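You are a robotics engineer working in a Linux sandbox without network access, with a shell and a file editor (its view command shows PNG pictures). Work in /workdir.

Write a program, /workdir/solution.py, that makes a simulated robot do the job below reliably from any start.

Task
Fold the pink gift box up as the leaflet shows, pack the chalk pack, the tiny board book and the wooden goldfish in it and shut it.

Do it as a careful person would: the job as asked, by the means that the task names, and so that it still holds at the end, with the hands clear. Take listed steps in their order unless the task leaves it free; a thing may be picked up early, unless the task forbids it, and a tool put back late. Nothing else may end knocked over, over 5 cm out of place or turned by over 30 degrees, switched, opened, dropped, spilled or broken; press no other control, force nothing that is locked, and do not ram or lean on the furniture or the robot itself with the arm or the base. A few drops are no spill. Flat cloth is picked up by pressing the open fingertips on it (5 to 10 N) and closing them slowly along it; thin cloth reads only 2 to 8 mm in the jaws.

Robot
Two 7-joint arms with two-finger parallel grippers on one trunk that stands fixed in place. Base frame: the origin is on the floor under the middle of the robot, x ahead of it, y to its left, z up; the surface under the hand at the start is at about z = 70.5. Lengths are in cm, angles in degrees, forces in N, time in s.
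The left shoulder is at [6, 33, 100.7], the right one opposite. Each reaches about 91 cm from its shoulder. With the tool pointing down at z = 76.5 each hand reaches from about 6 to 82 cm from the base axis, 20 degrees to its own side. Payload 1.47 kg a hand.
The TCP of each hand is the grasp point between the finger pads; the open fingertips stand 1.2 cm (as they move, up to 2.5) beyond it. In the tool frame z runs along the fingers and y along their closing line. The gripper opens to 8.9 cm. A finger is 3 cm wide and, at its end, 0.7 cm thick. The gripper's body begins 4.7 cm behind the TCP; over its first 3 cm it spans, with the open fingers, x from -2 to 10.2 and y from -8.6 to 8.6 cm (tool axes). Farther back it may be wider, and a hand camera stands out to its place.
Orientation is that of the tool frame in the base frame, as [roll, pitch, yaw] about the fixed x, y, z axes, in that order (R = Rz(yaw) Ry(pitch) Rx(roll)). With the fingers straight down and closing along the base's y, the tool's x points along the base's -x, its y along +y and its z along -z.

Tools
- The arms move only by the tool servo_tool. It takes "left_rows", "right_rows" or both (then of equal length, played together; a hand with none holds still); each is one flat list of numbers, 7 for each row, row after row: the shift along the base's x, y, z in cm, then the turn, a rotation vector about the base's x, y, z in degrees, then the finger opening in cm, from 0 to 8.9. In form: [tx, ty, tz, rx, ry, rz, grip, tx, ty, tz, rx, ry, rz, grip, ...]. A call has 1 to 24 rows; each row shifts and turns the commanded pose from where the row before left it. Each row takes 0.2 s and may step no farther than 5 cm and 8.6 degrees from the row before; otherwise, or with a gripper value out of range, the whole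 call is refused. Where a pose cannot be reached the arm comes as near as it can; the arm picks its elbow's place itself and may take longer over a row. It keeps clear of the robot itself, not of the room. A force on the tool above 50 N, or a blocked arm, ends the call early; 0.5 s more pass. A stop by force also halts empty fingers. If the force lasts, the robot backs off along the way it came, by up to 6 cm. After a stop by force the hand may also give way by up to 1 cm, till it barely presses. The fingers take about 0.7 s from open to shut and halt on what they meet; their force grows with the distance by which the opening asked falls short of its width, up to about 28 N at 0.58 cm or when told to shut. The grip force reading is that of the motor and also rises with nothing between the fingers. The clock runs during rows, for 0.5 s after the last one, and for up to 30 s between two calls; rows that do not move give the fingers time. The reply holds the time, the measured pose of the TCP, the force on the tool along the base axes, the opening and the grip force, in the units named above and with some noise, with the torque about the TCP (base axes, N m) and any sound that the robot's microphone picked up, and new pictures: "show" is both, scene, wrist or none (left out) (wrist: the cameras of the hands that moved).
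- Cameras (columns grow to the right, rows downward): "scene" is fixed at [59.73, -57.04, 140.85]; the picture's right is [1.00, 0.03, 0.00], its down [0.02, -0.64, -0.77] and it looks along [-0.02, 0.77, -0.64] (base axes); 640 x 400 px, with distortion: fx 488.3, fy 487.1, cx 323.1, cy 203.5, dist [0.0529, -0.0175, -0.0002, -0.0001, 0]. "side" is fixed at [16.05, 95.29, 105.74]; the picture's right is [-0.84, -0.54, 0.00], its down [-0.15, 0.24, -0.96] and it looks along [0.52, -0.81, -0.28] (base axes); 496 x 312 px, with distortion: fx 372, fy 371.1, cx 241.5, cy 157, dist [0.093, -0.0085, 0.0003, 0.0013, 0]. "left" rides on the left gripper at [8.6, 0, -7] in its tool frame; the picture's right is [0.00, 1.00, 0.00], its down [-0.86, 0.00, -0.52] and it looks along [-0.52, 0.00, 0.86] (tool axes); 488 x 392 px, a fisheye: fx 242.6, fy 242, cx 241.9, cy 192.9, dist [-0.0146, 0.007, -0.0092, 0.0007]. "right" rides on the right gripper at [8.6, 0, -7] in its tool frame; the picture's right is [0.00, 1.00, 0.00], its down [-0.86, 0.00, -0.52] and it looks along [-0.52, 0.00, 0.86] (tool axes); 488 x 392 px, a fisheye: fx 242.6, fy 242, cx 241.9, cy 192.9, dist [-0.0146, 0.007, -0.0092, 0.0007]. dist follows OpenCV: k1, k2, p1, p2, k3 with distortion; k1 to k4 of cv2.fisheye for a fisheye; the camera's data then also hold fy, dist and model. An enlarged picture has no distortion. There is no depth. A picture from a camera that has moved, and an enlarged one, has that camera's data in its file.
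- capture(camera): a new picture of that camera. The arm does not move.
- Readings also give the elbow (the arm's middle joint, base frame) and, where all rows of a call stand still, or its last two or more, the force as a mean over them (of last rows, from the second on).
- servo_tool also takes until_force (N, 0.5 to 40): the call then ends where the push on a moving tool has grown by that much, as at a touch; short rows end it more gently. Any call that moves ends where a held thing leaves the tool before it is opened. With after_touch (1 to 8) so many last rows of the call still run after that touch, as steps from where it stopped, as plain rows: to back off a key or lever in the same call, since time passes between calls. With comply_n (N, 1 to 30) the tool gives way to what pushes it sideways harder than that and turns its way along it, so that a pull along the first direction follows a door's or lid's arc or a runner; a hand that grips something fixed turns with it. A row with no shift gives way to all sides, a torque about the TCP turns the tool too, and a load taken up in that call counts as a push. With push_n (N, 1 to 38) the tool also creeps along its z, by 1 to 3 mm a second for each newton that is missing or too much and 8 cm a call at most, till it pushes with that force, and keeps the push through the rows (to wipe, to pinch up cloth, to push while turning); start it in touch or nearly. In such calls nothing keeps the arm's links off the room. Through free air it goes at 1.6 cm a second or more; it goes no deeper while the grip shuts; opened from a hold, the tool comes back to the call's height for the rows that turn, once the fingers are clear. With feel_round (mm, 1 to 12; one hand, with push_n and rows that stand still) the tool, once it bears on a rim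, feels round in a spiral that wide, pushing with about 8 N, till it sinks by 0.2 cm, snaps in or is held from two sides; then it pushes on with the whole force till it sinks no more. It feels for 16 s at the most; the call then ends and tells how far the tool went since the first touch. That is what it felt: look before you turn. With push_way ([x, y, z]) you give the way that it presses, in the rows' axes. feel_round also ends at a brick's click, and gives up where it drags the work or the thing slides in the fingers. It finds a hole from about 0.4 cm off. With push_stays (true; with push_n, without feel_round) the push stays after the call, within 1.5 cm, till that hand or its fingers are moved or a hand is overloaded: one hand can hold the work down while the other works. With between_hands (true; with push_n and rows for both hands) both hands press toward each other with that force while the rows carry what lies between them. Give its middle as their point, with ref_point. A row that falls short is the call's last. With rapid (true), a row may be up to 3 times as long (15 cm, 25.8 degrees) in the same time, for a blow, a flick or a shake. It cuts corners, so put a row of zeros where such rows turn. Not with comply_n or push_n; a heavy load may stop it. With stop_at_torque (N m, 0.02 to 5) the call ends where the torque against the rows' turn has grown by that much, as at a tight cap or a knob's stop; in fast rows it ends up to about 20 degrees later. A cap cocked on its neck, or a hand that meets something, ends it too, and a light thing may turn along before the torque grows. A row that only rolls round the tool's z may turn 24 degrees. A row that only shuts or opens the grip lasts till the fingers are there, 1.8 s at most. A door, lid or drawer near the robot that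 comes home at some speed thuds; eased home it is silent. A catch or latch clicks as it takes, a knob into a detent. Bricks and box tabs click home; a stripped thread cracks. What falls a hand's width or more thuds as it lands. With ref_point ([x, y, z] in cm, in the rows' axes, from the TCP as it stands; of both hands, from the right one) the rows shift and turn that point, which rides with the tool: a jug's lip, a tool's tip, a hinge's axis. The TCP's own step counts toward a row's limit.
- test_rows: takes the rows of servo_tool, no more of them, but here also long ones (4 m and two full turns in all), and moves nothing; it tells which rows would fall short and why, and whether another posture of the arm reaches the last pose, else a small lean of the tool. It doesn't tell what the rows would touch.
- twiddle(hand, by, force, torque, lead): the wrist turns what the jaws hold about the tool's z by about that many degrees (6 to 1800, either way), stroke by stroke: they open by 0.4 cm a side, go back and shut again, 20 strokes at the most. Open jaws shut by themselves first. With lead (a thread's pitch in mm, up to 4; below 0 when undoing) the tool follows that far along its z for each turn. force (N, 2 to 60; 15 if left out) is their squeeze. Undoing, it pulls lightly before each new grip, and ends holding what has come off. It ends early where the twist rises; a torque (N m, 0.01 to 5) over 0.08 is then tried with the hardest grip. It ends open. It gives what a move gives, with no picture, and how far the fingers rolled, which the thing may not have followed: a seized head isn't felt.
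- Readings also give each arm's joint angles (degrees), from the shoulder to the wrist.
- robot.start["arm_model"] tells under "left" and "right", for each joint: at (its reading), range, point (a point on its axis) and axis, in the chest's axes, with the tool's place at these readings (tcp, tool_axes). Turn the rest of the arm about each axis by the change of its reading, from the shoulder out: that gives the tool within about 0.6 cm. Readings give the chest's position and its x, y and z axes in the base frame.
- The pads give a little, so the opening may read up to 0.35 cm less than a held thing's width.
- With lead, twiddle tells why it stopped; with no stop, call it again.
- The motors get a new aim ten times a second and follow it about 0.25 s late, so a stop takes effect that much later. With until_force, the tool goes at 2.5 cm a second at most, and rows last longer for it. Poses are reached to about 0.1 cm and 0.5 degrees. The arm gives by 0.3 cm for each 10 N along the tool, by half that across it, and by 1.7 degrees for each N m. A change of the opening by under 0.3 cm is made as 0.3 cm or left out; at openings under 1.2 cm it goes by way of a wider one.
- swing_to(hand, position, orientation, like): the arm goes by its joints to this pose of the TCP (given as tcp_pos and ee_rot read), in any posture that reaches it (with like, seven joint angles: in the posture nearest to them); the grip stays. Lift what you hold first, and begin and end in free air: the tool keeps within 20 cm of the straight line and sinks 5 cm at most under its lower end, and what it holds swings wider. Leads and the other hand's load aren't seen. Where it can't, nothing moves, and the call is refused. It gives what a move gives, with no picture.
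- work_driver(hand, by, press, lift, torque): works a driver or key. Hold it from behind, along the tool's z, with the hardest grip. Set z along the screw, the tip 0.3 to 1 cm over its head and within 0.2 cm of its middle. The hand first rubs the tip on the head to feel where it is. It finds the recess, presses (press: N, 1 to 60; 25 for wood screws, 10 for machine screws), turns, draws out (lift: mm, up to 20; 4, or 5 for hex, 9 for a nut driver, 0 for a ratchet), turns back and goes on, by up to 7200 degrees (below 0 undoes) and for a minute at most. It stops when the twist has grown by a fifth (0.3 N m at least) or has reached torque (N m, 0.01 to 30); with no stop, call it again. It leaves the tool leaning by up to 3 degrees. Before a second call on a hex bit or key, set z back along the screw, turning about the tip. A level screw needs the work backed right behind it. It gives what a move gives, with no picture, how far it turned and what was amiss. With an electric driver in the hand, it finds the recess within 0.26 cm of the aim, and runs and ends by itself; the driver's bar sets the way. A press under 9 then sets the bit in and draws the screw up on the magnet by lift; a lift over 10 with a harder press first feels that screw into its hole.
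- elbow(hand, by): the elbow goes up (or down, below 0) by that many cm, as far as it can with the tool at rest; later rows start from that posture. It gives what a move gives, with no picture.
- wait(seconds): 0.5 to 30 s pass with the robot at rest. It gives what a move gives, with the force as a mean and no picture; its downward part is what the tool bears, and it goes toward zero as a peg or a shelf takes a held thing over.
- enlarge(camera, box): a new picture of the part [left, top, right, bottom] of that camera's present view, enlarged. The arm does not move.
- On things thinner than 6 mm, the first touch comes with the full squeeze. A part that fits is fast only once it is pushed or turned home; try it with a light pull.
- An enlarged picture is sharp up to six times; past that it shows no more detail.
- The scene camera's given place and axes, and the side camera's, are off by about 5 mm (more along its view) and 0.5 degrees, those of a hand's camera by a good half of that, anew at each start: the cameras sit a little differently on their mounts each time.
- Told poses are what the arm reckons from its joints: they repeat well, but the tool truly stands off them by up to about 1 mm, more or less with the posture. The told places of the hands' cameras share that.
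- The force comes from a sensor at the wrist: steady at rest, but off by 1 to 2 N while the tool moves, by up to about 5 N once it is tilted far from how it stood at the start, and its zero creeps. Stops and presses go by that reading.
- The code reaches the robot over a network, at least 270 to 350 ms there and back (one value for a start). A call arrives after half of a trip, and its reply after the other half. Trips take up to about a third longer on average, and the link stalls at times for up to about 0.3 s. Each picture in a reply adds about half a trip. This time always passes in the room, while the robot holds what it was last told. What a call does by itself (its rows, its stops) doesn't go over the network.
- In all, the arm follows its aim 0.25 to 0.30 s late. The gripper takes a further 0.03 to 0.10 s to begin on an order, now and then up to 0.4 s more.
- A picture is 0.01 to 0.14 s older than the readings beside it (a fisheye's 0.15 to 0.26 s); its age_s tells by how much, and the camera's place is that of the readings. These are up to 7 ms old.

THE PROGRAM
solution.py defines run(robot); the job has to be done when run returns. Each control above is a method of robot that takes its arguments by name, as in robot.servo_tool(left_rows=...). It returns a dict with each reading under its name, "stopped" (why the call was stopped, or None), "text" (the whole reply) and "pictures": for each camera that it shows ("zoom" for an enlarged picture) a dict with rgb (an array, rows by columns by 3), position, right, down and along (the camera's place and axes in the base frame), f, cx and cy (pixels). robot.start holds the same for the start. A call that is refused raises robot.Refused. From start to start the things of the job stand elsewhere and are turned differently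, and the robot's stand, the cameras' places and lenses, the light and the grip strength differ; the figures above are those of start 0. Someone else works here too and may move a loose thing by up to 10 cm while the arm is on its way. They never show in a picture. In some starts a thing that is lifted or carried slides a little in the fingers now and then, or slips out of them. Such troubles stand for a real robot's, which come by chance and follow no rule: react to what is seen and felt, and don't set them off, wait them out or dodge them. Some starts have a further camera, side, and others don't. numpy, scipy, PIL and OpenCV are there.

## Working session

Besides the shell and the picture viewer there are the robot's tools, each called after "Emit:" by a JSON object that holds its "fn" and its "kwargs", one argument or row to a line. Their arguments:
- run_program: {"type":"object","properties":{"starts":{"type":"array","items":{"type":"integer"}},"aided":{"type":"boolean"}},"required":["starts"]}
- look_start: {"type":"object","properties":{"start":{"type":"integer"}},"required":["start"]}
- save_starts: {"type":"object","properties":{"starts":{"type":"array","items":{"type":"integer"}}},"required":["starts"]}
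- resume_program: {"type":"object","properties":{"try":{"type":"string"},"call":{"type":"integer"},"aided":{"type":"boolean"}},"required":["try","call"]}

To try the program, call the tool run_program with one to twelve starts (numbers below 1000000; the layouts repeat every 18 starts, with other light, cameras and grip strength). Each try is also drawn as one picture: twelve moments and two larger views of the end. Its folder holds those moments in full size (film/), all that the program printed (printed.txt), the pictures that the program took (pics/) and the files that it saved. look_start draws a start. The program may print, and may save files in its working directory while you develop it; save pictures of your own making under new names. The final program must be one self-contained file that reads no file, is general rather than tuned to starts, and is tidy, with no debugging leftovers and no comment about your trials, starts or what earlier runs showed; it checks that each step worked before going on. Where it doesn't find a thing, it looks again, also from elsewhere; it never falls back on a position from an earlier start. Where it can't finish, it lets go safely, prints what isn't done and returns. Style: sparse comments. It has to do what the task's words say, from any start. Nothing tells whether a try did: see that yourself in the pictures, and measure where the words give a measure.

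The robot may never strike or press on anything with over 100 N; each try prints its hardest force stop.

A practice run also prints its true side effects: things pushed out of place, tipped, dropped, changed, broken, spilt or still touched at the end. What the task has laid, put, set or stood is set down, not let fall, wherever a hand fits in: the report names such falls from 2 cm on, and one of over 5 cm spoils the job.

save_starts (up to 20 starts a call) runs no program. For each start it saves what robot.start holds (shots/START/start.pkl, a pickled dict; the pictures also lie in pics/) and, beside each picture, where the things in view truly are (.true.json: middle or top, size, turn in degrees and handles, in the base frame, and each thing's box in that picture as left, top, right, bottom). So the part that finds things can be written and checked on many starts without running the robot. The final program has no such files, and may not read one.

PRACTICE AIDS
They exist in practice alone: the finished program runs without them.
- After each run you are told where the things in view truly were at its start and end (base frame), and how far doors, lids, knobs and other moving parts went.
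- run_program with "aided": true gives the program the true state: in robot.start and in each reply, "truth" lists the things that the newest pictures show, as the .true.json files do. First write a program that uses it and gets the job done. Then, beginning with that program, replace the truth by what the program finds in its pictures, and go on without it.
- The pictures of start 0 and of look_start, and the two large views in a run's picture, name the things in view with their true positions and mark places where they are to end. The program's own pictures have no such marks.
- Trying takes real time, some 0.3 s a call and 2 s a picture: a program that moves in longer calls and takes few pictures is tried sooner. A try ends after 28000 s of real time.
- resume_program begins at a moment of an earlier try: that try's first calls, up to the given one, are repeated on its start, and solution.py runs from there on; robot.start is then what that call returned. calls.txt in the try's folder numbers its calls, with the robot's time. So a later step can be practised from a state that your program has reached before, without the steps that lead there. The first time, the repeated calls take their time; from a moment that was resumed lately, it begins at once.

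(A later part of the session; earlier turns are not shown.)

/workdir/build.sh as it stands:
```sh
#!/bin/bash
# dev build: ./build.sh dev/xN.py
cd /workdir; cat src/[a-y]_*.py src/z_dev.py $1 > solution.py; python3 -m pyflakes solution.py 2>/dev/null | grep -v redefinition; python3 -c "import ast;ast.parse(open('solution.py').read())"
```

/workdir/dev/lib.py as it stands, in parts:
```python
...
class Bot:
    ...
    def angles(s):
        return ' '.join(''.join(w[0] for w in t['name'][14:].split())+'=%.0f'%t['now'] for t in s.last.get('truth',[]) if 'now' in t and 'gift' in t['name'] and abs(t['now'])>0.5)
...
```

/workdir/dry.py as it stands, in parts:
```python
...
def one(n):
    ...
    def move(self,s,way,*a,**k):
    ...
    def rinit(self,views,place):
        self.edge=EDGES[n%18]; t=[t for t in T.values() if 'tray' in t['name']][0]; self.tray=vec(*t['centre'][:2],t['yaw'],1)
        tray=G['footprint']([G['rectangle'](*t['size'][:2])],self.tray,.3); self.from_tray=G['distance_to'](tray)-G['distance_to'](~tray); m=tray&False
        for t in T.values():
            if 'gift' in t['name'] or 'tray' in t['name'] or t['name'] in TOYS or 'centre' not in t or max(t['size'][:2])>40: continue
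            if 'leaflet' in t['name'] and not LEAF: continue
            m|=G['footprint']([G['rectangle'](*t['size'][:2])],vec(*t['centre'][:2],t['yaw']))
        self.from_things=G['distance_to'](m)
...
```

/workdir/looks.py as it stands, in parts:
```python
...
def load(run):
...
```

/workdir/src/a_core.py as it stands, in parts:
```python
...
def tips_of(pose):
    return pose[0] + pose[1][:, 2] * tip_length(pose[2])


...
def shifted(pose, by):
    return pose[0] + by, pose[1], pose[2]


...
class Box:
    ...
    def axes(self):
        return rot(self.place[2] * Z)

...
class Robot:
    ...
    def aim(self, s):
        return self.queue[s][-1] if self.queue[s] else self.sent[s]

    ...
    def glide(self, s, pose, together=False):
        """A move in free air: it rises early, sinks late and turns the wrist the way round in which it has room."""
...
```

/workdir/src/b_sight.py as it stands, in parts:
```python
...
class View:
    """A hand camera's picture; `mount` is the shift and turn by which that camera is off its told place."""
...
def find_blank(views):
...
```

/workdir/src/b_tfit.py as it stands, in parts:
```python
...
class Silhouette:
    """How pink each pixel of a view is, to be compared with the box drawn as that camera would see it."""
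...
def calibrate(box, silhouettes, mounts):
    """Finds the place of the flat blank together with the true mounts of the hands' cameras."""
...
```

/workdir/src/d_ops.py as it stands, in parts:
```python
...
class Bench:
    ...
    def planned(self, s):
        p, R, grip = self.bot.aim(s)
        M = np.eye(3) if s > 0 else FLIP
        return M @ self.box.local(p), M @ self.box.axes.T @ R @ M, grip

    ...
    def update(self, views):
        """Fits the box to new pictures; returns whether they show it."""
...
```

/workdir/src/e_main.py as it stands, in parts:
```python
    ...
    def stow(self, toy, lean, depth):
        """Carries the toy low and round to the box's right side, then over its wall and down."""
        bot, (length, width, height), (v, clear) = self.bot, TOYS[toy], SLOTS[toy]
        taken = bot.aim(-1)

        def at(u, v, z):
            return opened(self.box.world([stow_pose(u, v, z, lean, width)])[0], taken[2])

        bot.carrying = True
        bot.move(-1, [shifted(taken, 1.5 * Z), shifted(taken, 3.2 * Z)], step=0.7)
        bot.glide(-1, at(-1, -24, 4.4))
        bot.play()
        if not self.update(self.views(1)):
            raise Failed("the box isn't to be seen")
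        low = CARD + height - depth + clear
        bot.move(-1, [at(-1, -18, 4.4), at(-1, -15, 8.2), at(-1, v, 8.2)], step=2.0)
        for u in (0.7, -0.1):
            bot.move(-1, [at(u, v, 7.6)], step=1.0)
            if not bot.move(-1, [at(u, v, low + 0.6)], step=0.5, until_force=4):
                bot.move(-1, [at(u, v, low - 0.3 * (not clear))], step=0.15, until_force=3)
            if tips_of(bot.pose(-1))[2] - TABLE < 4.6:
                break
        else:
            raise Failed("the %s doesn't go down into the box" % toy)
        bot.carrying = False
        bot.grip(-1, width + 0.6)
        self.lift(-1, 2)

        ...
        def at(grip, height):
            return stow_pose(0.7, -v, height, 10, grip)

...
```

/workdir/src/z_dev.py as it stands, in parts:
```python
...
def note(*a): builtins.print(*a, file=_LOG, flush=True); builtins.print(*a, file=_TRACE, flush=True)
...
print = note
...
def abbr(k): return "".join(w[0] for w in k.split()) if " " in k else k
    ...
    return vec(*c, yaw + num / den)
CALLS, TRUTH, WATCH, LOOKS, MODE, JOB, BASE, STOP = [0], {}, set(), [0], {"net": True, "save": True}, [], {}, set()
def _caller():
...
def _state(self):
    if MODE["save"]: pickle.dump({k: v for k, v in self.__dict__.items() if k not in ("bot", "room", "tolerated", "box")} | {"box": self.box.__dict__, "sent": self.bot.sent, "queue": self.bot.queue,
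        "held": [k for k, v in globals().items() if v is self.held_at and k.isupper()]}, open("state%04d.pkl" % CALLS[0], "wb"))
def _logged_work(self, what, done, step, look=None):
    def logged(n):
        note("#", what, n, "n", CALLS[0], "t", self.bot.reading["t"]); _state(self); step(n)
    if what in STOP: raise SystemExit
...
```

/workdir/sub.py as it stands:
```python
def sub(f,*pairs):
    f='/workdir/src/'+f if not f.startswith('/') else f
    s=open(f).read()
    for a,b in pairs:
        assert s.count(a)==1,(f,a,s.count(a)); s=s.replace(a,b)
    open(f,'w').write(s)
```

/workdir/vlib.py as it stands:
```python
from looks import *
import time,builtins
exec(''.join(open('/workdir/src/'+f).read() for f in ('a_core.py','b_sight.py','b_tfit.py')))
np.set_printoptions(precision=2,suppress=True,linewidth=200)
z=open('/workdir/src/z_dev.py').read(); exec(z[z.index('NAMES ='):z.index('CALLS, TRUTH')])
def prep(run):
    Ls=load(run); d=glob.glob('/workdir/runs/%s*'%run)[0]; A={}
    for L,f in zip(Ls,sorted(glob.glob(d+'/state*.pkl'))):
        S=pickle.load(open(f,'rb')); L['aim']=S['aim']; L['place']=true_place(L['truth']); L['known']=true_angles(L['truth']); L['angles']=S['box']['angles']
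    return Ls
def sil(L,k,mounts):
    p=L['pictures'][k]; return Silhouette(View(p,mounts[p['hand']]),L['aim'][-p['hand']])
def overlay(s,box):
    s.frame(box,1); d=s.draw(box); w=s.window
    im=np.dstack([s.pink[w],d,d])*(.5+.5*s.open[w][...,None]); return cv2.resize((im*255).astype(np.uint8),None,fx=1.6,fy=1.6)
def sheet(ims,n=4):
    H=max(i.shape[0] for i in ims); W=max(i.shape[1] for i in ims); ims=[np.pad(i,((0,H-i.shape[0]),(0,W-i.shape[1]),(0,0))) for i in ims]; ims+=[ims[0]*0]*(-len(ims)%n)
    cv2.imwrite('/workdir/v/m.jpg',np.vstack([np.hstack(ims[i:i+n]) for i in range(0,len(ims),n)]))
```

```bash
cd /workdir && python3 - <<'EOF'
import json
for n in range(18):
    T={}
    for c in ('scene','left','right','side'):
        try:
            for t in json.load(open(f'/workdir/shots/{n}/pics/000_{c}.true.json'))['things']: T[t['name']]=t
        except FileNotFoundError: pass
    print(n,[(t['name'],t.get('centre'),t.get('size'),t.get('yaw')) for t in T.values() if 'gift' not in t['name'] and t['name'] not in('chalk pack','tiny board book','wooden goldfish')])
EOF
cat ve2.py
```

```text
0 [('wooden play tray', [55.2, -6.6, 71.2], [27.0, 20.0, 1.4], -90.0)]
1 []
2 [('wooden play tray', [48.8, -18.2, 71.2], [27.0, 20.0, 1.4], -93.0)]
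3 [('wooden play tray', [60.6, -13.5, 71.2], [27.0, 20.0, 1.4], -89.0)]
4 [('wooden play tray', [53.7, -15.2, 71.2], [27.0, 20.0, 1.4], -11.0), ('green hexagon block', [75.8, -24.9, 72.4], [3.9, 3.4, 3.8], -39.0), ('blue cylinder block', [75.8, -14.3, 72.4], [3.4, 3.4, 3.8], -73.0), ('yellow triangle block', [78.5, -19.3, 72.4], [3.9, 3.4, 3.8], -56.0)]
5 [('wooden play tray', [71.7, -4.2, 71.2], [27.0, 20.0, 1.4], 86.0)]
6 [('wooden play tray', [61.1, -13.0, 71.2], [27.0, 20.0, 1.4], 82.0)]
7 [('wooden play tray', [56.9, -23.8, 71.2], [27.0, 20.0, 1.4], -88.0), ('blue cylinder block', [80.8, -24.3, 72.4], [3.4, 3.4, 3.8], -73.0), ('blue stacking ring', [78.5, -12.0, 71.4], [6.0, 6.0, 1.8], -90.0), ('red cube block', [83.0, -19.0, 72.1], [3.2, 3.2, 3.2], -90.0), ('yellow triangle block', [83.5, -29.3, 72.4], [3.9, 3.4, 3.8], -56.0), ('green hexagon block', [80.8, -34.9, 72.4], [3.9, 3.4, 3.8], -39.0)]
8 [('wooden play tray', [60.7, -9.7, 71.2], [27.0, 20.0, 1.4], -89.0), ('blue cylinder block', [80.8, -9.3, 72.4], [3.4, 3.4, 3.8], -73.0), ('green hexagon block', [80.8, -19.9, 72.4], [3.9, 3.4, 3.8], -39.0), ('yellow triangle block', [83.5, -14.3, 72.4], [3.9, 3.4, 3.8], -56.0), ('red cube block', [83.0, -4.0, 72.1], [3.2, 3.2, 3.2], -90.0), ('blue stacking ring', [78.5, 3.0, 71.4], [6.0, 6.0, 1.8], -90.0)]
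9 [('wooden play tray', [55.7, -12.4, 71.2], [27.0, 20.0, 1.4], -96.0)]
10 [('wooden play tray', [63.3, -24.1, 71.2], [27.0, 20.0, 1.4], 93.0)]
11 [('wooden play tray', [61.0, -15.2, 71.2], [27.0, 20.0, 1.4], 91.0)]
12 [('wooden play tray', [54.8, -17.9, 71.2], [27.0, 20.0, 1.4], 82.0), ('green hexagon block', [80.8, -19.9, 72.4], [3.9, 3.4, 3.8], -39.0), ('yellow triangle block', [83.5, -14.3, 72.4], [3.9, 3.4, 3.8], -56.0), ('glockenspiel mallet', [71.2, -37.0, 71.3], [20.0, 2.4, 2.4], -90.0), ('blue cylinder block', [80.8, -9.3, 72.4], [3.4, 3.4, 3.8], -73.0), ('toy glockenspiel', [80.0, -37.0, 71.8], [22.0, 12.5, 2.6], -90.0), ('red cube block', [83.0, -4.0, 72.1], [3.2, 3.2, 3.2], -90.0), ('middle birch drawer', [58.1, -17.8, 59.1], None, None)]
13 [('wooden play tray', [57.2, -12.8, 71.2], [27.0, 20.0, 1.4], -85.0), ('green hexagon block', [80.8, -19.9, 72.4], [3.9, 3.4, 3.8], -39.0), ('blue cylinder block', [80.8, -9.3, 72.4], [3.4, 3.4, 3.8], -73.0), ('glockenspiel mallet', [71.2, -37.0, 71.3], [20.0, 2.4, 2.4], -90.0), ('yellow triangle block', [83.5, -14.3, 72.4], [3.9, 3.4, 3.8], -56.0), ('middle birch drawer', [58.1, -17.8, 59.1], None, None), ('toy glockenspiel', [80.0, -37.0, 71.8], [22.0, 12.5, 2.6], -90.0)]
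14 [('wooden play tray', [59.0, -4.5, 71.2], [27.0, 20.0, 1.4], -83.0), ('middle birch drawer', [58.1, -12.8, 59.1], None, None), ('blue cylinder block', [80.8, -4.3, 72.4], [3.4, 3.4, 3.8], -73.0)]
15 [('wooden play tray', [57.3, -19.5, 71.2], [27.0, 20.0, 1.4], -164.0)]
16 [('wooden play tray', [52.8, -23.1, 71.2], [27.0, 20.0, 1.4], 87.0), ('glockenspiel mallet', [66.2, -37.0, 71.3], [20.0, 2.4, 2.4], -90.0), ('green hexagon block', [75.8, -19.9, 72.4], [3.9, 3.4, 3.8], -39.0), ('toy glockenspiel', [75.0, -37.0, 71.8], [22.0, 12.5, 2.6], -90.0)]
17 [('wooden play tray', [63.1, -19.8, 71.2], [27.0, 20.0, 1.4], 7.0), ('blue cylinder block', [85.8, -19.3, 72.4], [3.4, 3.4, 3.8], -73.0), ('blue stacking ring', [83.5, -7.0, 71.4], [6.0, 6.0, 1.8], -90.0), ('green hexagon block', [85.8, -29.9, 72.4], [3.9, 3.4, 3.8], -39.0), ('yellow triangle block', [88.5, -24.3, 72.4], [3.9, 3.4, 3.8], -56.0), ('red cube block', [88.0, -14.0, 72.1], [3.2, 3.2, 3.2], -90.0)]
from vlib import *
Ls=prep('058'); M={1:np.zeros(6),-1:np.zeros(6)}
L=Ls[1]; S=[sil(L,k,M) for k in range(len(L['pictures']))]
b=Box(*L['place']); calibrate(b,S,M); ims=[]
def res(s,box):
    s.frame(box,1); d=cv2.GaussianBlur(s.draw(box),(0,0),1.); e=(d-s.pink[s.window])*s.open[s.window]
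    im=s.view.picture['rgb'][s.window][...,::-1].mean(-1,keepdims=True)*.9+np.dstack([np.maximum(-e,0)*500,0*e,np.maximum(e,0)*500])
    return cv2.resize(np.clip(im,0,255).astype(np.uint8),None,fx=1.7,fy=1.7)
if __name__=='__main__':
  for a in sys.argv[1:]:
    i,k=map(int,a.split(',')); L=Ls[i-1]; ims.append(res(sil(L,k,M),Box(*L['place'],L['angles'])))
  sheet(ims)
```

```bash
cd /workdir && python3 - <<'EOF'
from sub import sub
sub('../dry.py',("or 'centre' not in t or","or 'size' not in t or"),
("t=[t for t in T.values() if 'tray' in t['name']][0];","t=([t for t in T.values() if 'tray' in t['name']]+[dict(centre=[55,-21],yaw=90,size=[27,20])])[0];"))
sub('../vlib.py',("return Silhouette(View(p,mounts[p['hand']]),L['aim'][-p['hand']])","return Silhouette(View(p,mounts[p['hand']],L['aim'][-p['hand']]))"),
("('a_core.py','b_sight.py','b_tfit.py')","('a_core.py','b_sight.py','b_tfit.py','c_ways.py','d_ops.py')"))
EOF
cat > ve3.py <<'EOF'
from vlib import *
Ls=prep('058'); M={1:np.zeros(6),-1:np.zeros(6)}
def views(L): return [View(p,M[p['hand']],L['aim'][-p['hand']]) for p in L['pictures']]
L=Ls[0]; V0=views(L); print(len(V0)); t=time.time()
pl=find_blank(V0[:2]); print(pl,L['place'],time.time()-t)
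b=Box(*pl); print(calibrate(b,[Silhouette(v) for v in V0],M),b.place-L['place'],M,time.time()-t)
B=Bench.__new__(Bench); B.box=b; B.before={}; B.seated=set(); B.held_at=None
prev=dict(b.angles)
for L in Ls[1:]:
    pl,ang,unsure=L['prior']
    B.box=Box(*pl,ang); B.before={k:prev[k] for k in unsure}; t=time.time()
    ok=B.update(views(L)); prev=L['angles']
    print(L['i'],L['who'],len(L['pictures']),ok,None if L['place'] is None else (B.box.place-L['place']).round(2),' '.join('%s=%.0f%+.0f'%(abbr(k),v,B.box.angles[k]-v) for k,v in L['known'].items() if k in B.box.angles and (abs(B.box.angles[k]-v)>2.5 or k in unsure)),'%.1fs'%(time.time()-t))
EOF
OMP_NUM_THREADS=1 python3 ve3.py
```

```text
2
[44.25 25.5   1.  ] [44.5 25.7  1. ] 0.5399947166442871
0.0023114549 [-0.25 -0.31  0.04] {1: array([-0.26,  0.26,  0.31, -0.21,  0.03,  0.14]), -1: array([ 0.06, -0.06,  0.68, -0.08, -0.03, -0.03])} 1.3694126605987549
2 - 5 True [-0.25 -0.04  0.08]  1.0s
3 fold_front:979 2 True [-0.2  -0.35  0.1 ]  0.4s
4 - 2 True [-0.26 -0.38  0.04] front=83+0 0.8s
5 prise_lid:992 2 True [-0.2  -0.21  0.14]  0.5s
6 - 2 True [-0.26 -0.15  0.22] lid=12-1 0.8s
7 lift_back:1012 2 True [-0.28 -0.14  0.34]  0.5s
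8 - 2 True [-0.28 -0.12  0.15] back=26-2 lid=16+3 1.2s
9 push_back:1027 2 True [-0.25 -0.11  0.  ]  0.5s
10 - 2 True [-0.14 -0.24 -0.02] back=73+2 lid=17-2 1.7s
11 - 2 True [-0.31 -0.2  -0.08] back=84-0 lid=17+0 1.6s
12 fold_ear:1048 2 True [ 0.08 -0.36 -0.34] front=90-4 back=82+8 lid=17-10 flap=1+3 8.8s
13 - 2 True [-0.12 -0.39  0.24] back=71+1 3.5s
14 - 2 True [-0.18 -0.35  0.14] back=71+0 rfe=95+3 1.6s
15 fold_ear:1048 2 True [-0.3  -0.26  0.14] rt=0-3 0.8s
16 - 2 True [-0.28 -0.22  0.19] rt=0-3 back=70+1 lbe=93+3 1.5s
17 - 2 True [-0.25 -0.28  0.19] back=70+1 lfe=92+1 1.5s
18 - 2 True [-0.27 -0.26  0.11] back=82+4 lid=-1-5 1.9s
19 - 2 True [-0.27 -0.3   0.44] ro=1-3 back=81+3 lid=-0-4 6.2s
20 - 2 True [-0.25 -0.25  0.13] li=60-28 5.1s
21 - 2 True [-0.12 -0.33 -0.19] li=60-56 lid=0-3 lt=42+52 lo=44-0 back=80+3 6.5s
22 roll_side:1093 2 True [-0.17 -0.25 -0.51]  1.7s
23 - 2 True [-0.24 -0.27 -0.03]  5.5s
24 - 2 True [-0.17 -0.13 -0.73]  1.5s
25 - 2 True [-0.1  -0.3  -0.37] li=60+30 lid=-0-4 lt=29+35 back=81+3 rfe=87+5 2.0s
26 seat_side:1105 2 True [-0.2  -0.32 -0.02] back=79+4 lid=-0-5 2.0s
27 - 2 True [-0.17 -0.32  0.21]  1.1s
28 seat_side:1105 2 True [-0.28 -0.2   0.08]  1.2s
29 - 2 True [-0.2  -0.38 -0.03]  1.1s
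30 seat_side:1105 2 True [-0.26 -0.24 -0.08]  1.3s
31 - 2 True [-0.18 -0.28  0.13] lt=28+3 1.1s
```

```bash
cd /workdir && python3 - <<'EOF'
from sub import sub
sub('z_dev.py',("""note("#", what, n, "n", CALLS[0], "t", self.bot.reading["t"]); _state(self); step(n)""","""if self.bot.reading["t"] > MODE["limit"] or n >= MODE["tries"]: raise SystemExit
        note("#", what, n, "n", CALLS[0], "t", self.bot.reading["t"]); _state(self); step(n)"""),
("""{"net": True, "save": True}""","""{"net": True, "save": True, "limit": 1400, "tries": 4}"""))
EOF
cat > dev/w1.py <<'EOF'
WATCH.update(["lock_side","tuck","bend_flap","press_lid","fold_wing","raise_side","square_lid"])
EOF
./build.sh dev/w1.py; OMP_NUM_THREADS=1 python3 dry.py 1 12 13 14 -c | cut -c1-600
```

```text
== 1 [55. 16. 45.] edge 40.5
plan FOR_FRONT 1 [48. 16. 30.] lack [0.] [0.] 0.5s
  plan FOR_BACK 1 [48. 18. 30.] lack [0.] [0.] 0.6s
  plan FOR_EARS -1 [48. 20.  6.] lack [0.] [0.] 0.5s
  plan FOR_SIDE -1 [48. 26.  6.] lack [0.] [0.] 0.5s
  plan FOR_PACKING -1 [48. 22.  6.] lack [0.] [0.] 0.4s
  plan FOR_SHUTTING -1 [50. 20. 12.] lack [0.] [0.] 0.5s
END n 226 t 926

== 12 [60. 20. 11.] edge 40.5
plan FOR_FRONT 1 [48. 22.  6.] lack [0.] [0.] 0.5s
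  plan FOR_BACK 1 [48. 26.  6.] lack [0.] [0.] 0.5s
  plan FOR_SIDE -1 [48. 30.  6.] lack [0.] [0.] 0.5s
  plan FOR_PACKING -1 [48. 22.  6.] lack [0.] [0.] 0.4s
  plan FOR_SHUTTING -1 [50. 20. 12.] lack [0.] [0.] 0.6s
END n 225 t 922
fold_front REACH left -0.7; fold_wing/enter/glide/glide r room 0.2; bend_flap/pinch/enter/glide/glide r room -0.2
== 13 [ 56.  25. -36.] edge 40.5
plan FOR_FRONT 1 [48. 24. -6.] lack [0.] [0.] 0.5s
  plan FOR_BACK 1 [45. 24. -6.] lack [0.] [0.] 0.6s
  plan FOR_EARS -1 [47. 28.  0.] lack [0.] [0.] 0.5s
  plan FOR_SIDE -1 [47. 34.  0.] lack [0.] [0.] 0.5s
  plan FOR_PACKING -1 [47. 22.  0.] lack [0.] [0.] 0.6s
  plan FOR_SHUTTING -1 [50. 20. 12.] lack [0.] [0.] 0.5s
END n 230 t 938
bend_flap/pinch/enter/glide/glide r room -0.2
== 14 [58. 35.  2.] edge 40.5
plan FOR_FRONT 1 [48. 34.  6.] lack [0.] [0.] 0.5s
  plan FOR_BACK 1 [44. 38.  6.] lack [0.] [0.] 0.6s
  plan FOR_EARS -1 [48. 36. -6.] lack [0.] [0.] 0.5s
  plan FOR_EARS 1 [48. 34. 12.] lack [0.] [0.] 0.6s
  plan FOR_SIDE -1 [48. 34. -6.] lack [0.] [0.] 0.5s
  plan FOR_PACKING -1 [48. 22.  0.] lack [0.] [0.] 0.7s
  plan FOR_SHUTTING -1 [50. 20. 12.] lack [0.] [0.] 0.5s
END n 232 t 943
pack/stow/stow/glide r right wing 0.0
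```

```bash
cd /workdir && python3 - <<'EOF'
from sub import sub
sub('e_main.py',("""        bot.glide(-1, at(-1, -24, 4.4))
""","""        bot.move(-1, [shifted(bot.aim(-1), min(0, tips_of(self.planned(-1))[1] - 27) * self.box.axes[:, 1])], step=2.0)
        bot.glide(-1, at(-1, -27, 4.4))
"""))
EOF
OMP_NUM_THREADS=1 python3 dry.py 0 14 -c | cut -c1-600 | grep -v plan; ./build.sh dev/w1.py
```

```text
== 0 [57. 29. 20.] edge 40.5
END n 233 t 944

== 14 [58. 35.  2.] edge 40.5
END n 232 t 946
```

Emit:
{"fn": "run_program", "kwargs": {
  "starts": [0,3,7,16],
  "aided": true
}}

```text
start 0: the program ran to its end; ended at 644 s after 221 calls; force stops 2, the hardest at 54 N; side effects: none; picture: runs/059_start0/film.png
truly, at the start (base frame, cm): pink gift box middle [57.1, 28.6, 70.6], turned -70.0 degrees; chalk pack middle [59.8, -0.3, 71.9], turned -95.0 degrees; pink gift box inside top [57.4, 28.8, 70.8], turned -70.0 degrees; tiny board book middle [55.2, -11.1, 71.9], turned -78.0 degrees; wooden goldfish middle [50.9, 0.1, 71.9], turned -82.0 degrees; wooden play tray middle [55.2, -6.6, 71.2], turned -90.0 degrees; pink gift box left front ear middle [45.7, 36.0, 70.6], turned to -0.0 degrees (shut 90.0, open 0.0); pink gift box left outer wall middle [53.0, 39.6, 70.6], turned to -0.0 degrees (shut 90.0, open 0.0); pink gift box front wall middle [49.3, 25.8, 70.6], turned to 0.0 degrees (shut 90.0, open 0.0); pink gift box left wall top middle [51.9, 42.7, 70.6], turned to 0.0 degrees (shut 90.0, open 0.0); pink gift box left inner wall middle [50.8, 45.7, 70.6], turned to 0.0 degrees (shut 90.0, open 0.0); pink gift box left back ear middle [61.0, 41.6, 70.6], turned to 0.0 degrees (shut 90.0, open 0.0); pink gift box back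 wall middle [64.9, 31.5, 70.6], turned to -0.0 degrees (shut 90.0, open 0.0); pink gift box right front ear middle [53.2, 15.6, 70.6], turned to -0.0 degrees (shut 90.0, open 0.0); pink gift box right inner wall middle [63.3, 11.6, 70.6], turned to 0.0 degrees (shut 90.0, open 0.0); pink gift box right outer wall middle [61.1, 17.6, 70.6], turned to -0.0 degrees (shut 90.0, open 0.0)
truly, at the end (base frame, cm): pink gift box middle [48.9, 36.1, 70.6], turned -73.0 degrees; chalk pack middle [59.8, -0.3, 71.9], turned -95.0 degrees; pink gift box inside top [49.3, 36.2, 70.8], turned -73.0 degrees; tiny board book middle [55.2, -11.1, 71.9], turned -78.0 degrees; wooden goldfish middle [50.9, 0.1, 71.9], turned -82.0 degrees; pink gift box tuck flap middle [56.2, 38.3, 89.3], turned to -1.2 degrees (shut 90.0, open 0.0); pink gift box left lid wing middle [52.6, 47.5, 81.7], turned to -1.4 degrees (shut 90.0, open 0.0); pink gift box right lid wing middle [58.3, 28.7, 81.7], turned to 0.0 degrees (shut 90.0, open 0.0); pink gift box left inner wall middle [46.0, 45.8, 77.4], turned to 67.7 degrees (shut 90.0, open 0.0); pink gift box lid middle [55.4, 38.1, 81.6], turned to 3.9 degrees (shut 90.0, open 0.0); pink gift box left wall top middle [45.3, 48.0, 75.6], turned to 27.5 degrees (shut 90.0, open 0.0); pink gift box left front ear middle [43.1, 43.3, 73.7], turned to 87.2 degrees (shut 90.0, open 0.0); pink gift box front wall middle [43.4, 34.4, 73.5], turned to 81.9 degrees (shut 90.0, open 0.0); pink gift box left outer wall middle [45.8, 46.3, 73.0], turned to 52.3 degrees (shut 90.0, open 0.0); pink gift box left back ear middle [49.7, 45.5, 73.8], turned to 84.4 degrees (shut 90.0, open 0.0); pink gift box right back ear middle [54.9, 28.6, 73.7], turned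 to 79.8 degrees (shut 90.0, open 0.0)
truly, parts that move: pink gift box left front ear turns from 90 (shut) to 0 (open) degrees: -0 at the start, -11.8 to 149.6 on the way, 87.2 at the end; pink gift box left outer wall turns from 90 (shut) to 0 (open) degrees: -0 at the start, -0 to 91.4 on the way, 52.3 at the end; pink gift box front wall turns from 90 (shut) to 0 (open) degrees: 0 at the start, 0 to 140.5 on the way, 81.9 at the end; pink gift box left wall top turns from 90 (shut) to 0 (open) degrees: 0 at the start, 0 to 66.5 on the way, 27.5 at the end; pink gift box left inner wall turns from 90 (shut) to 0 (open) degrees: 0 at the start, 0 to 114 on the way, 67.7 at the end; pink gift box left back ear turns from 90 (shut) to 0 (open) degrees: 0 at the start, -1.1 to 132.3 on the way, 84.4 at the end; pink gift box back wall turns from 90 (shut) to 0 (open) degrees: -0 at the start, -0 to 140.4 on the way, 81 at the end; pink gift box right front ear turns from 90 (shut) to 0 (open) degrees: -0 at the start, -11.8 to 88.2 on the way, 88.1 at the end

start 3: the program ran to its end; ended at 1281 s after 453 calls; force stops 0; side effects: none; picture: runs/059_start3/film.png
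truly, at the start (base frame, cm): pink gift box middle [62.2, 22.4, 70.6], turned -95.0 degrees; chalk pack middle [65.1, -7.2, 71.9], turned -94.0 degrees; pink gift box inside top [62.6, 22.4, 70.8], turned -95.0 degrees; tiny board book middle [60.7, -18.0, 71.9], turned -77.0 degrees; wooden goldfish middle [56.2, -7.0, 71.9], turned -81.0 degrees; pink gift box front wall middle [54.0, 23.1, 70.6], turned to 0.0 degrees (shut 90.0, open 0.0); pink gift box left front ear middle [55.1, 33.9, 70.6], turned to -0.0 degrees (shut 90.0, open 0.0); pink gift box right front ear middle [53.1, 12.3, 70.6], turned to -0.0 degrees (shut 90.0, open 0.0); pink gift box left outer wall middle [63.3, 34.1, 70.6], turned to -0.0 degrees (shut 90.0, open 0.0); pink gift box left wall top middle [63.6, 37.3, 70.6], turned to 0.0 degrees (shut 90.0, open 0.0); pink gift box left inner wall middle [63.8, 40.5, 70.6], turned to 0.0 degrees (shut 90.0, open 0.0); pink gift box right outer wall middle [61.2, 10.7, 70.6], turned to -0.0 degrees (shut 90.0, open 0.0); wooden play tray middle [60.6, -13.5, 71.2], turned -89.0 degrees; pink gift box right wall top middle [60.9, 7.5, 70.6], turned to 0.0 degrees (shut 90.0, open 0.0); pink gift box back wall middle [70.5, 21.7, 70.6], turned to -0.0 degrees (shut 90.0, open 0.0); pink gift box left back ear middle [71.3, 32.5, 70.6], turned to 0.0 degrees (shut 90.0, open 0.0)
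truly, at the end (base frame, cm): pink gift box middle [54.4, 12.6, 70.6], turned -83.0 degrees; chalk pack middle [54.2, 17.5, 71.6], turned 8.0 degrees; pink gift box inside top [54.8, 12.7, 70.8], turned -83.0 degrees; tiny board book middle [54.9, 12.5, 71.6], turned 8.0 degrees; wooden goldfish middle [55.9, 7.6, 71.6], turned -1.0 degrees; pink gift box tuck flap middle [58.9, 13.2, 89.4], turned to -0.0 degrees (shut 90.0, open 0.0); pink gift box left lid wing middle [56.4, 20.8, 81.6], turned to 84.4 degrees (shut 90.0, open 0.0); pink gift box right lid wing middle [58.3, 5.3, 81.6], turned to 87.7 degrees (shut 90.0, open 0.0); pink gift box lid middle [59.5, 13.3, 81.7], turned to 4.5 degrees (shut 90.0, open 0.0); pink gift box left wall top middle [53.3, 21.1, 76.5], turned to 84.5 degrees (shut 90.0, open 0.0); pink gift box right wall top middle [55.5, 4.2, 76.5], turned to 89.9 degrees (shut 90.0, open 0.0); pink gift box left inner wall middle [53.4, 20.7, 73.7], turned to 94.7 degrees (shut 90.0, open 0.0); pink gift box right outer wall middle [55.6, 3.8, 73.6], turned to 89.5 degrees (shut 90.0, open 0.0); pink gift box left outer wall middle [53.3, 21.4, 73.6], turned to 89.5 degrees (shut 90.0, open 0.0); pink gift box right inner wall middle [55.5, 4.5, 73.6], turned to 89.4 degrees (shut 90.0, open 0.0); pink gift box right front ear middle [52.5, 3.8, 73.4], turned to 89.5 degrees (shut 90.0, open 0.0)
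truly, parts that move: pink gift box front wall turns from 90 (shut) to 0 (open) degrees: 0 at the start, 0 to 140.7 on the way, 90.1 at the end; pink gift box left front ear turns from 90 (shut) to 0 (open) degrees: -0 at the start, -12.3 to 146.1 on the way, 89.5 at the end; pink gift box right front ear turns from 90 (shut) to 0 (open) degrees: -0 at the start, -12.3 to 93.4 on the way, 89.5 at the end; pink gift box left outer wall turns from 90 (shut) to 0 (open) degrees: -0 at the start, -0 to 90.4 on the way, 89.5 at the end; pink gift box left wall top turns from 90 (shut) to 0 (open) degrees: 0 at the start, 0 to 85 on the way, 84.5 at the end; pink gift box left inner wall turns from 90 (shut) to 0 (open) degrees: 0 at the start, 0 to 109.4 on the way, 94.7 at the end; pink gift box right outer wall turns from 90 (shut) to 0 (open) degrees: -0 at the start, -0 to 90.5 on the way, 89.5 at the end; pink gift box right wall top turns from 90 (shut) to 0 (open) degrees: 0 at the start, 0 to 99.1 on the way, 89.9 at the end

start 7: the program ran to its end; ended at 140 s after 71 calls; force stops 0; side effects: none; picture: runs/059_start7/film.png
truly, at the start (base frame, cm): pink gift box middle [59.5, 21.7, 70.6], turned -128.0 degrees; chalk pack middle [61.4, -17.4, 71.9], turned -93.0 degrees; pink gift box inside top [59.8, 21.4, 70.8], turned -128.0 degrees; tiny board book middle [57.1, -28.3, 71.9], turned -76.0 degrees; wooden goldfish middle [52.5, -17.3, 71.9], turned -80.0 degrees; wooden play tray middle [56.9, -23.8, 71.2], turned -88.0 degrees; blue cylinder block middle [80.8, -24.3, 72.4], turned -73.0 degrees; blue stacking ring middle [78.5, -12.0, 71.4], turned -90.0 degrees; pink gift box right front ear middle [46.3, 18.3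, 70.6], turned to -0.0 degrees (shut 90.0, open 0.0); pink gift box right wall top middle [50.2, 9.9, 70.6], turned to 0.0 degrees (shut 90.0, open 0.0); pink gift box right outer wall middle [52.2, 12.5, 70.6], turned to -0.0 degrees (shut 90.0, open 0.0); red cube block middle [83.0, -19.0, 72.1], turned -90.0 degrees; pink gift box right inner wall middle [48.2, 7.5, 70.6], turned to 0.0 degrees (shut 90.0, open 0.0); yellow triangle block middle [83.5, -29.3, 72.4], turned -56.0 degrees; green hexagon block middle [80.8, -34.9, 72.4], turned -39.0 degrees; pink gift box right lid wing middle [66.3, 3.7, 70.6], turned to 0.0 degrees (shut 90.0, open 0.0)
truly, at the end (base frame, cm): pink gift box middle [59.4, 21.7, 70.6], turned -128.0 degrees; chalk pack middle [61.4, -17.4, 71.9], turned -93.0 degrees; pink gift box inside top [59.8, 21.5, 70.8], turned -128.0 degrees; tiny board book middle [57.1, -28.3, 71.9], turned -76.0 degrees; wooden goldfish middle [52.5, -17.3, 71.9], turned -80.0 degrees; pink gift box left front ear middle [59.8, 35.3, 70.7], turned to 0.0 degrees (shut 90.0, open 0.0); pink gift box right front ear middle [46.3, 18.3, 70.7], turned to 0.0 degrees (shut 90.0, open 0.0); pink gift box left outer wall middle [66.7, 30.9, 70.7], turned to 0.0 degrees (shut 90.0, open 0.0); pink gift box left wall top middle [68.8, 33.5, 70.7], turned to -0.0 degrees (shut 90.0, open 0.0); pink gift box front wall middle [53.0, 26.9, 70.7], turned to 0.0 degrees (shut 90.0, open 0.0); pink gift box left inner wall middle [70.7, 36.0, 70.7], turned to -0.0 degrees (shut 90.0, open 0.0); pink gift box right outer wall middle [52.1, 12.5, 70.7], turned to 0.0 degrees (shut 90.0, open 0.0); pink gift box right wall top middle [50.1, 10.0, 70.7], turned to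 -0.0 degrees (shut 90.0, open 0.0); pink gift box left back ear middle [72.6, 25.2, 70.7], turned to 0.0 degrees (shut 90.0, open 0.0); pink gift box right inner wall middle [48.2, 7.5, 70.7], turned to -0.0 degrees (shut 90.0, open 0.0); pink gift box back wall middle [66.0, 16.6, 70.6], turned to 0.0 degrees (shut 90.0, open 0.0)
truly, parts that move: pink gift box right front ear turns from 90 (shut) to 0 (open) degrees: -0 at the start, -0 to -0 on the way, 0 at the end; pink gift box right wall top turns from 90 (shut) to 0 (open) degrees: 0 at the start, 0 to 0 on the way, -0 at the end; pink gift box right outer wall turns from 90 (shut) to 0 (open) degrees: -0 at the start, -0 to -0 on the way, 0 at the end; pink gift box right inner wall turns from 90 (shut) to 0 (open) degrees: 0 at the start, 0 to 0 on the way, -0 at the end; pink gift box right lid wing turns from 90 (shut) to 0 (open) degrees: 0 at the start, 0 to 0 on the way, 0 at the end; pink gift box front wall turns from 90 (shut) to 0 (open) degrees: 0 at the start, 0 to 0 on the way, 0 at the end; pink gift box left front ear turns from 90 (shut) to 0 (open) degrees: -0 at the start, -0 to -0 on the way, 0 at the end; pink gift box left outer wall turns from 90 (shut) to 0 (open) degrees: -0 at the start, -0 to -0 on the way, 0 at the end

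start 16: the program ran to its end; ended at 190 s after 75 calls; force stops 0; side effects: none; picture: runs/059_start16/film.png
truly, at the start (base frame, cm): pink gift box middle [46.2, 30.3, 70.6], turned -80.0 degrees; chalk pack middle [47.8, -29.0, 71.9], turned 82.0 degrees; pink gift box inside top [46.6, 30.4, 70.8], turned -80.0 degrees; tiny board book middle [53.0, -18.6, 71.9], turned 99.0 degrees; wooden goldfish middle [56.7, -29.9, 71.9], turned 95.0 degrees; wooden play tray middle [52.8, -23.1, 71.2], turned 87.0 degrees; pink gift box right outer wall middle [48.4, 18.8, 70.6], turned to -0.0 degrees (shut 90.0, open 0.0); pink gift box back wall middle [54.4, 31.8, 70.6], turned to -0.0 degrees (shut 90.0, open 0.0); glockenspiel mallet middle [66.2, -37.0, 71.3], turned -90.0 degrees; green hexagon block middle [75.8, -19.9, 72.4], turned -39.0 degrees; pink gift box right back ear middle [56.2, 21.1, 70.6], turned to 0.0 degrees (shut 90.0, open 0.0); pink gift box right wall top middle [49.0, 15.6, 70.6], turned to 0.0 degrees (shut 90.0, open 0.0); pink gift box front wall middle [38.1, 28.8, 70.6], turned to 0.0 degrees (shut 90.0, open 0.0); pink gift box right front ear middle [40.2, 18.1, 70.6], turned to -0.0 degrees (shut 90.0, open 0.0); toy glockenspiel middle [75.0, -37.0, 71.8], turned -90.0 degrees; pink gift box right inner wall middle [49.5, 12.4, 70.6], turned to 0.0 degrees (shut 90.0, open 0.0)
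truly, at the end (base frame, cm): pink gift box middle [44.0, 30.0, 70.7], turned -82.0 degrees; chalk pack middle [47.8, -29.0, 71.9], turned 82.0 degrees; pink gift box inside top [44.4, 30.1, 70.8], turned -82.0 degrees; tiny board book middle [53.0, -18.6, 71.9], turned 99.0 degrees; wooden goldfish middle [56.7, -29.9, 71.9], turned 95.0 degrees; pink gift box left front ear middle [34.4, 39.7, 70.7], turned to 0.0 degrees (shut 90.0, open 0.0); pink gift box right outer wall middle [45.5, 18.4, 70.7], turned to 0.0 degrees (shut 90.0, open 0.0); pink gift box left outer wall middle [42.4, 41.7, 70.7], turned to 0.0 degrees (shut 90.0, open 0.0); pink gift box right back ear middle [53.5, 20.4, 70.7], turned to 0.0 degrees (shut 90.0, open 0.0); pink gift box right wall top middle [45.9, 15.2, 70.7], turned to -0.0 degrees (shut 90.0, open 0.0); pink gift box left wall top middle [42.0, 44.9, 70.7], turned to -0.0 degrees (shut 90.0, open 0.0); pink gift box right inner wall middle [46.3, 12.0, 70.7], turned to -0.0 degrees (shut 90.0, open 0.0); pink gift box front wall middle [35.8, 29.0, 70.7], turned to 0.0 degrees (shut 90.0, open 0.0); pink gift box left inner wall middle [41.6, 48.1, 70.7], turned to -0.0 degrees (shut 90.0, open 0.0); pink gift box right front ear middle [37.3, 18.2, 70.7], turned to 0.0 degrees (shut 90.0, open 0.0); pink gift box back wall middle [52.2, 31.1, 70.7], turned to -0.0 degrees (shut 90.0, open 0.0)
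truly, parts that move: pink gift box right outer wall turns from 90 (shut) to 0 (open) degrees: -0 at the start, -0 to 0.1 on the way, 0 at the end; pink gift box back wall turns from 90 (shut) to 0 (open) degrees: -0 at the start, -0 to -0 on the way, -0 at the end; pink gift box right back ear turns from 90 (shut) to 0 (open) degrees: 0 at the start, 0 to 0 on the way, 0 at the end; pink gift box right wall top turns from 90 (shut) to 0 (open) degrees: 0 at the start, 0 to 0 on the way, -0 at the end; pink gift box front wall turns from 90 (shut) to 0 (open) degrees: 0 at the start, 0 to 0 on the way, 0 at the end; pink gift box right front ear turns from 90 (shut) to 0 (open) degrees: -0 at the start, -0 to -0 on the way, 0 at the end; pink gift box right inner wall turns from 90 (shut) to 0 (open) degrees: 0 at the start, 0 to 0 on the way, -0 at the end; pink gift box left back ear turns from 90 (shut) to 0 (open) degrees: 0 at the start, 0 to 0 on the way, 0 at the end
```

```bash
cd /workdir; for s in 7 16; do echo == $s; cut -c1-260 runs/059_start$s/log.txt; done
```

```text
== 7
   swing 3 survey:969
calibrate 0.003 [ 59.49  21.74 -38.47] err [-0.01  0.04  0.04] [0.28 0.27 0.68 0.55 0.23 0.05] [-0.01 -0.19  0.35 -0.12  0.54  0.02] 2.7s []
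survey edge 41.0 tray [ 56.75 -21.5   90.     0.51] things cm2 575.75
  toy wooden goldfish n 2 [ 52.5  -16.88  90.     6.75   3.5 ] ([52.5, -17.3, 71.9], 100)
# fold the front wall 0 n 8 t 26.1
  plan FOR_FRONT 1 [48.5 22.  -6. ] lack [0.] [0.] 0.4s
 look 1 n 15 [ 59.5  21.7 -38.4] d [-0.  -0.1  0.1]  err [-0.02 -0.04  0.01]  0.1s
   stopped 16 fold_front/bring/drag/hold_down/now_holding/look:1010 stopped (left hand): the arm was blocked (arm near the other arm); the commanded pose is now the measured one
   swing 16 fold_front/bring/drag/hold_down/now_holding/look:1010
   ! 18 fold_front/bring/drag/take_along:1154 ['right hand out of reach, approached as far as the arm can: row 4 (row 4: the arm would meet the other arm; short by 0.1 cm and 7.0']
fold the front wall: the right hand can't reach
 look 2 n 24 [ 59.5  21.7 -38.5] d [ 0.1  0.  -0.1]  err [ 0.04 -0.01 -0.02]  0.2s
   swing 25 look:1010
# fold the front wall 1 n 26 t 59.7
  plan FOR_FRONT 1 [48.5 22.  -6. ] lack [0.] [0.] 0.5s
 look 3 n 33 [ 59.5  21.6 -38.4] d [-0.  -0.   0.1]  err [ 0.02 -0.06 -0.  ]  0.1s
   ! 34 fold_front/bring/drag/take_along:1154 ['right hand out of reach, approached as far as the arm can: row 4 (row 4: the arm would meet the other arm; short by 0.1 cm and 7.0']
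fold the front wall: the right hand can't reach
 look 4 n 40 [ 59.6  21.7 -38.5] d [ 0.   0.1 -0.1]  err [0.07 0.02 0.07]  0.2s
# fold the front wall 2 n 40 t 83.5
  plan FOR_FRONT 1 [48.5 22.  -6. ] lack [0.] [0.] 0.5s
 look 5 n 47 [ 59.5  21.7 -38.4] d [-0.1 -0.   0.1]  err [ 0.01 -0.01 -0.01]  0.1s
   ! 48 fold_front/bring/drag/take_along:1154 ['right hand out of reach, approached as far as the arm can: row 3 (row 3: the arm would meet the other arm; short by 0.7 cm and 5.0']
fold the front wall: the right hand can't reach
 look 6 n 54 [ 59.5  21.7 -38.5] d [-0.   0.  -0.1]  err [-0.02  0.03 -0.23]  0.2s
# fold the front wall 3 n 54 t 108.2
  plan FOR_FRONT 1 [48.5 22.  -6. ] lack [0.] [0.] 0.6s
 look 7 n 61 [ 59.5  21.7 -38.4] d [-0.  -0.1  0.1]  err [-0.03 -0.03  0.22]  0.1s
   ! 62 fold_front/bring/drag/take_along:1154 ['right hand out of reach, approached as far as the arm can: row 4 (row 4: the arm would meet the other arm; short by 1.0 cm and 7.0']
fold the front wall: the right hand can't reach
 look 8 n 69 [ 59.5  21.8 -38.5] d [ 0.   0.1 -0.1]  err [ 0.09  0.07 -0.38]  0.2s
   swing 70 look:1010
exit
END n 71 t 139.8
== 16
   swing 3 survey:969
   swing 5 survey:969
   swing 8 survey:969
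calibrate 0.003 [46.33 30.31 10.55] err [0.13 0.01 0.11] [ 0.31  0.29  0.34  0.09  0.19 -0.08] [-0.51  0.01  0.13 -0.08  0.12 -0.07] 2.8s []
survey edge 36.25 tray [ 52.75 -22.5   87.     0.55] things cm2 1006.0625
# fold the front wall 0 n 11 t 27.9
  plan FOR_FRONT -1 [43.75 30.    6.  ] lack [0.] [0.] 0.9s
 look 1 n 18 [46.4 30.3 10.5] d [ 0.1 -0.  -0.1]  err [ 0.22 -0.02  0.04]  0.1s
 look 2 n 23 [44.1 30.   7.6] d [ 0.3 -0.   1.6]  err [ 0.06 -0.    0.12]  0.3s
 look 3 n 29 [44.1 30.   7.6] d [ 0. -0. -0.]  err [ 0.08 -0.03  0.11]  0.1s
   ! 30 fold_front:1197 ['right hand out of reach, approached as far as the arm can: row 7 (row 7: the arm would meet the other arm; short by 1.9 cm and 2.0']
fold the front wall: the right hand can't reach
   ! 31 retreat:1098 ['right hand out of reach, approached as far as the arm can: row 1 (row 1: the arm would meet the other arm; short by 2.0 cm and 0.0']
 look 4 n 36 [44.  30.1  7.6] d [-0.1  0.1 -0. ] front=3(0) err [0.01 0.09 0.09]  1.4s
# fold the front wall 1 n 36 t 89.7
 look 5 n 42 [44.1 30.   7.6] d [ 0.1 -0.1  0. ]  err [0.1  0.03 0.1 ]  0.1s
   ! 43 fold_front:1197 ['right hand out of reach, approached as far as the arm can: row 7 (row 7: the arm would meet the other arm; short by 1.9 cm and 3.0']
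fold the front wall: the right hand can't reach
   ! 44 retreat:1098 ['right hand out of reach, approached as far as the arm can: row 1 (row 1: the arm would meet the other arm; short by 2.0 cm and 0.0']
 look 6 n 49 [44.1 30.   7.7] d [-0.   0.   0.1] front=1(0) err [0.05 0.04 0.17]  1.3s
# fold the front wall 2 n 49 t 122.5
 look 7 n 55 [44.1 30.   7.6] d [ 0.1 -0.  -0.1]  err [0.12 0.03 0.11]  0.1s
   ! 56 fold_front:1197 ['right hand out of reach, approached as far as the arm can: row 7 (row 7: the arm would meet the other arm; short by 1.6 cm and 2.0']
fold the front wall: the right hand can't reach
   ! 57 retreat:1098 ['right hand out of reach, approached as far as the arm can: row 1 (row 1: the arm would meet the other arm; short by 2.0 cm and 0.0']
 look 8 n 62 [44.  30.1  7.6] d [-0.1  0.1  0. ] front=3(0) err [0.1  0.15 0.11]  1.3s
# fold the front wall 3 n 62 t 155.3
 look 9 n 68 [44.1 30.   7.6] d [ 0.1 -0.1 -0. ]  err [ 0.06  0.04 -0.06]  0.2s
   ! 69 fold_front:1197 ['right hand out of reach, approached as far as the arm can: row 7 (row 7: the arm would meet the other arm; short by 1.7 cm and 3.0']
fold the front wall: the right hand can't reach
   ! 70 retreat:1098 ['right hand out of reach, approached as far as the arm can: row 1 (row 1: the arm would meet the other arm; short by 1.9 cm and 0.0']
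 look 10 n 75 [44.1 30.1  7.6] d [-0.  0. -0.] front=2(0) err [ 0.06  0.05 -0.06]  1.0s
exit
END n 75 t 188.4
```

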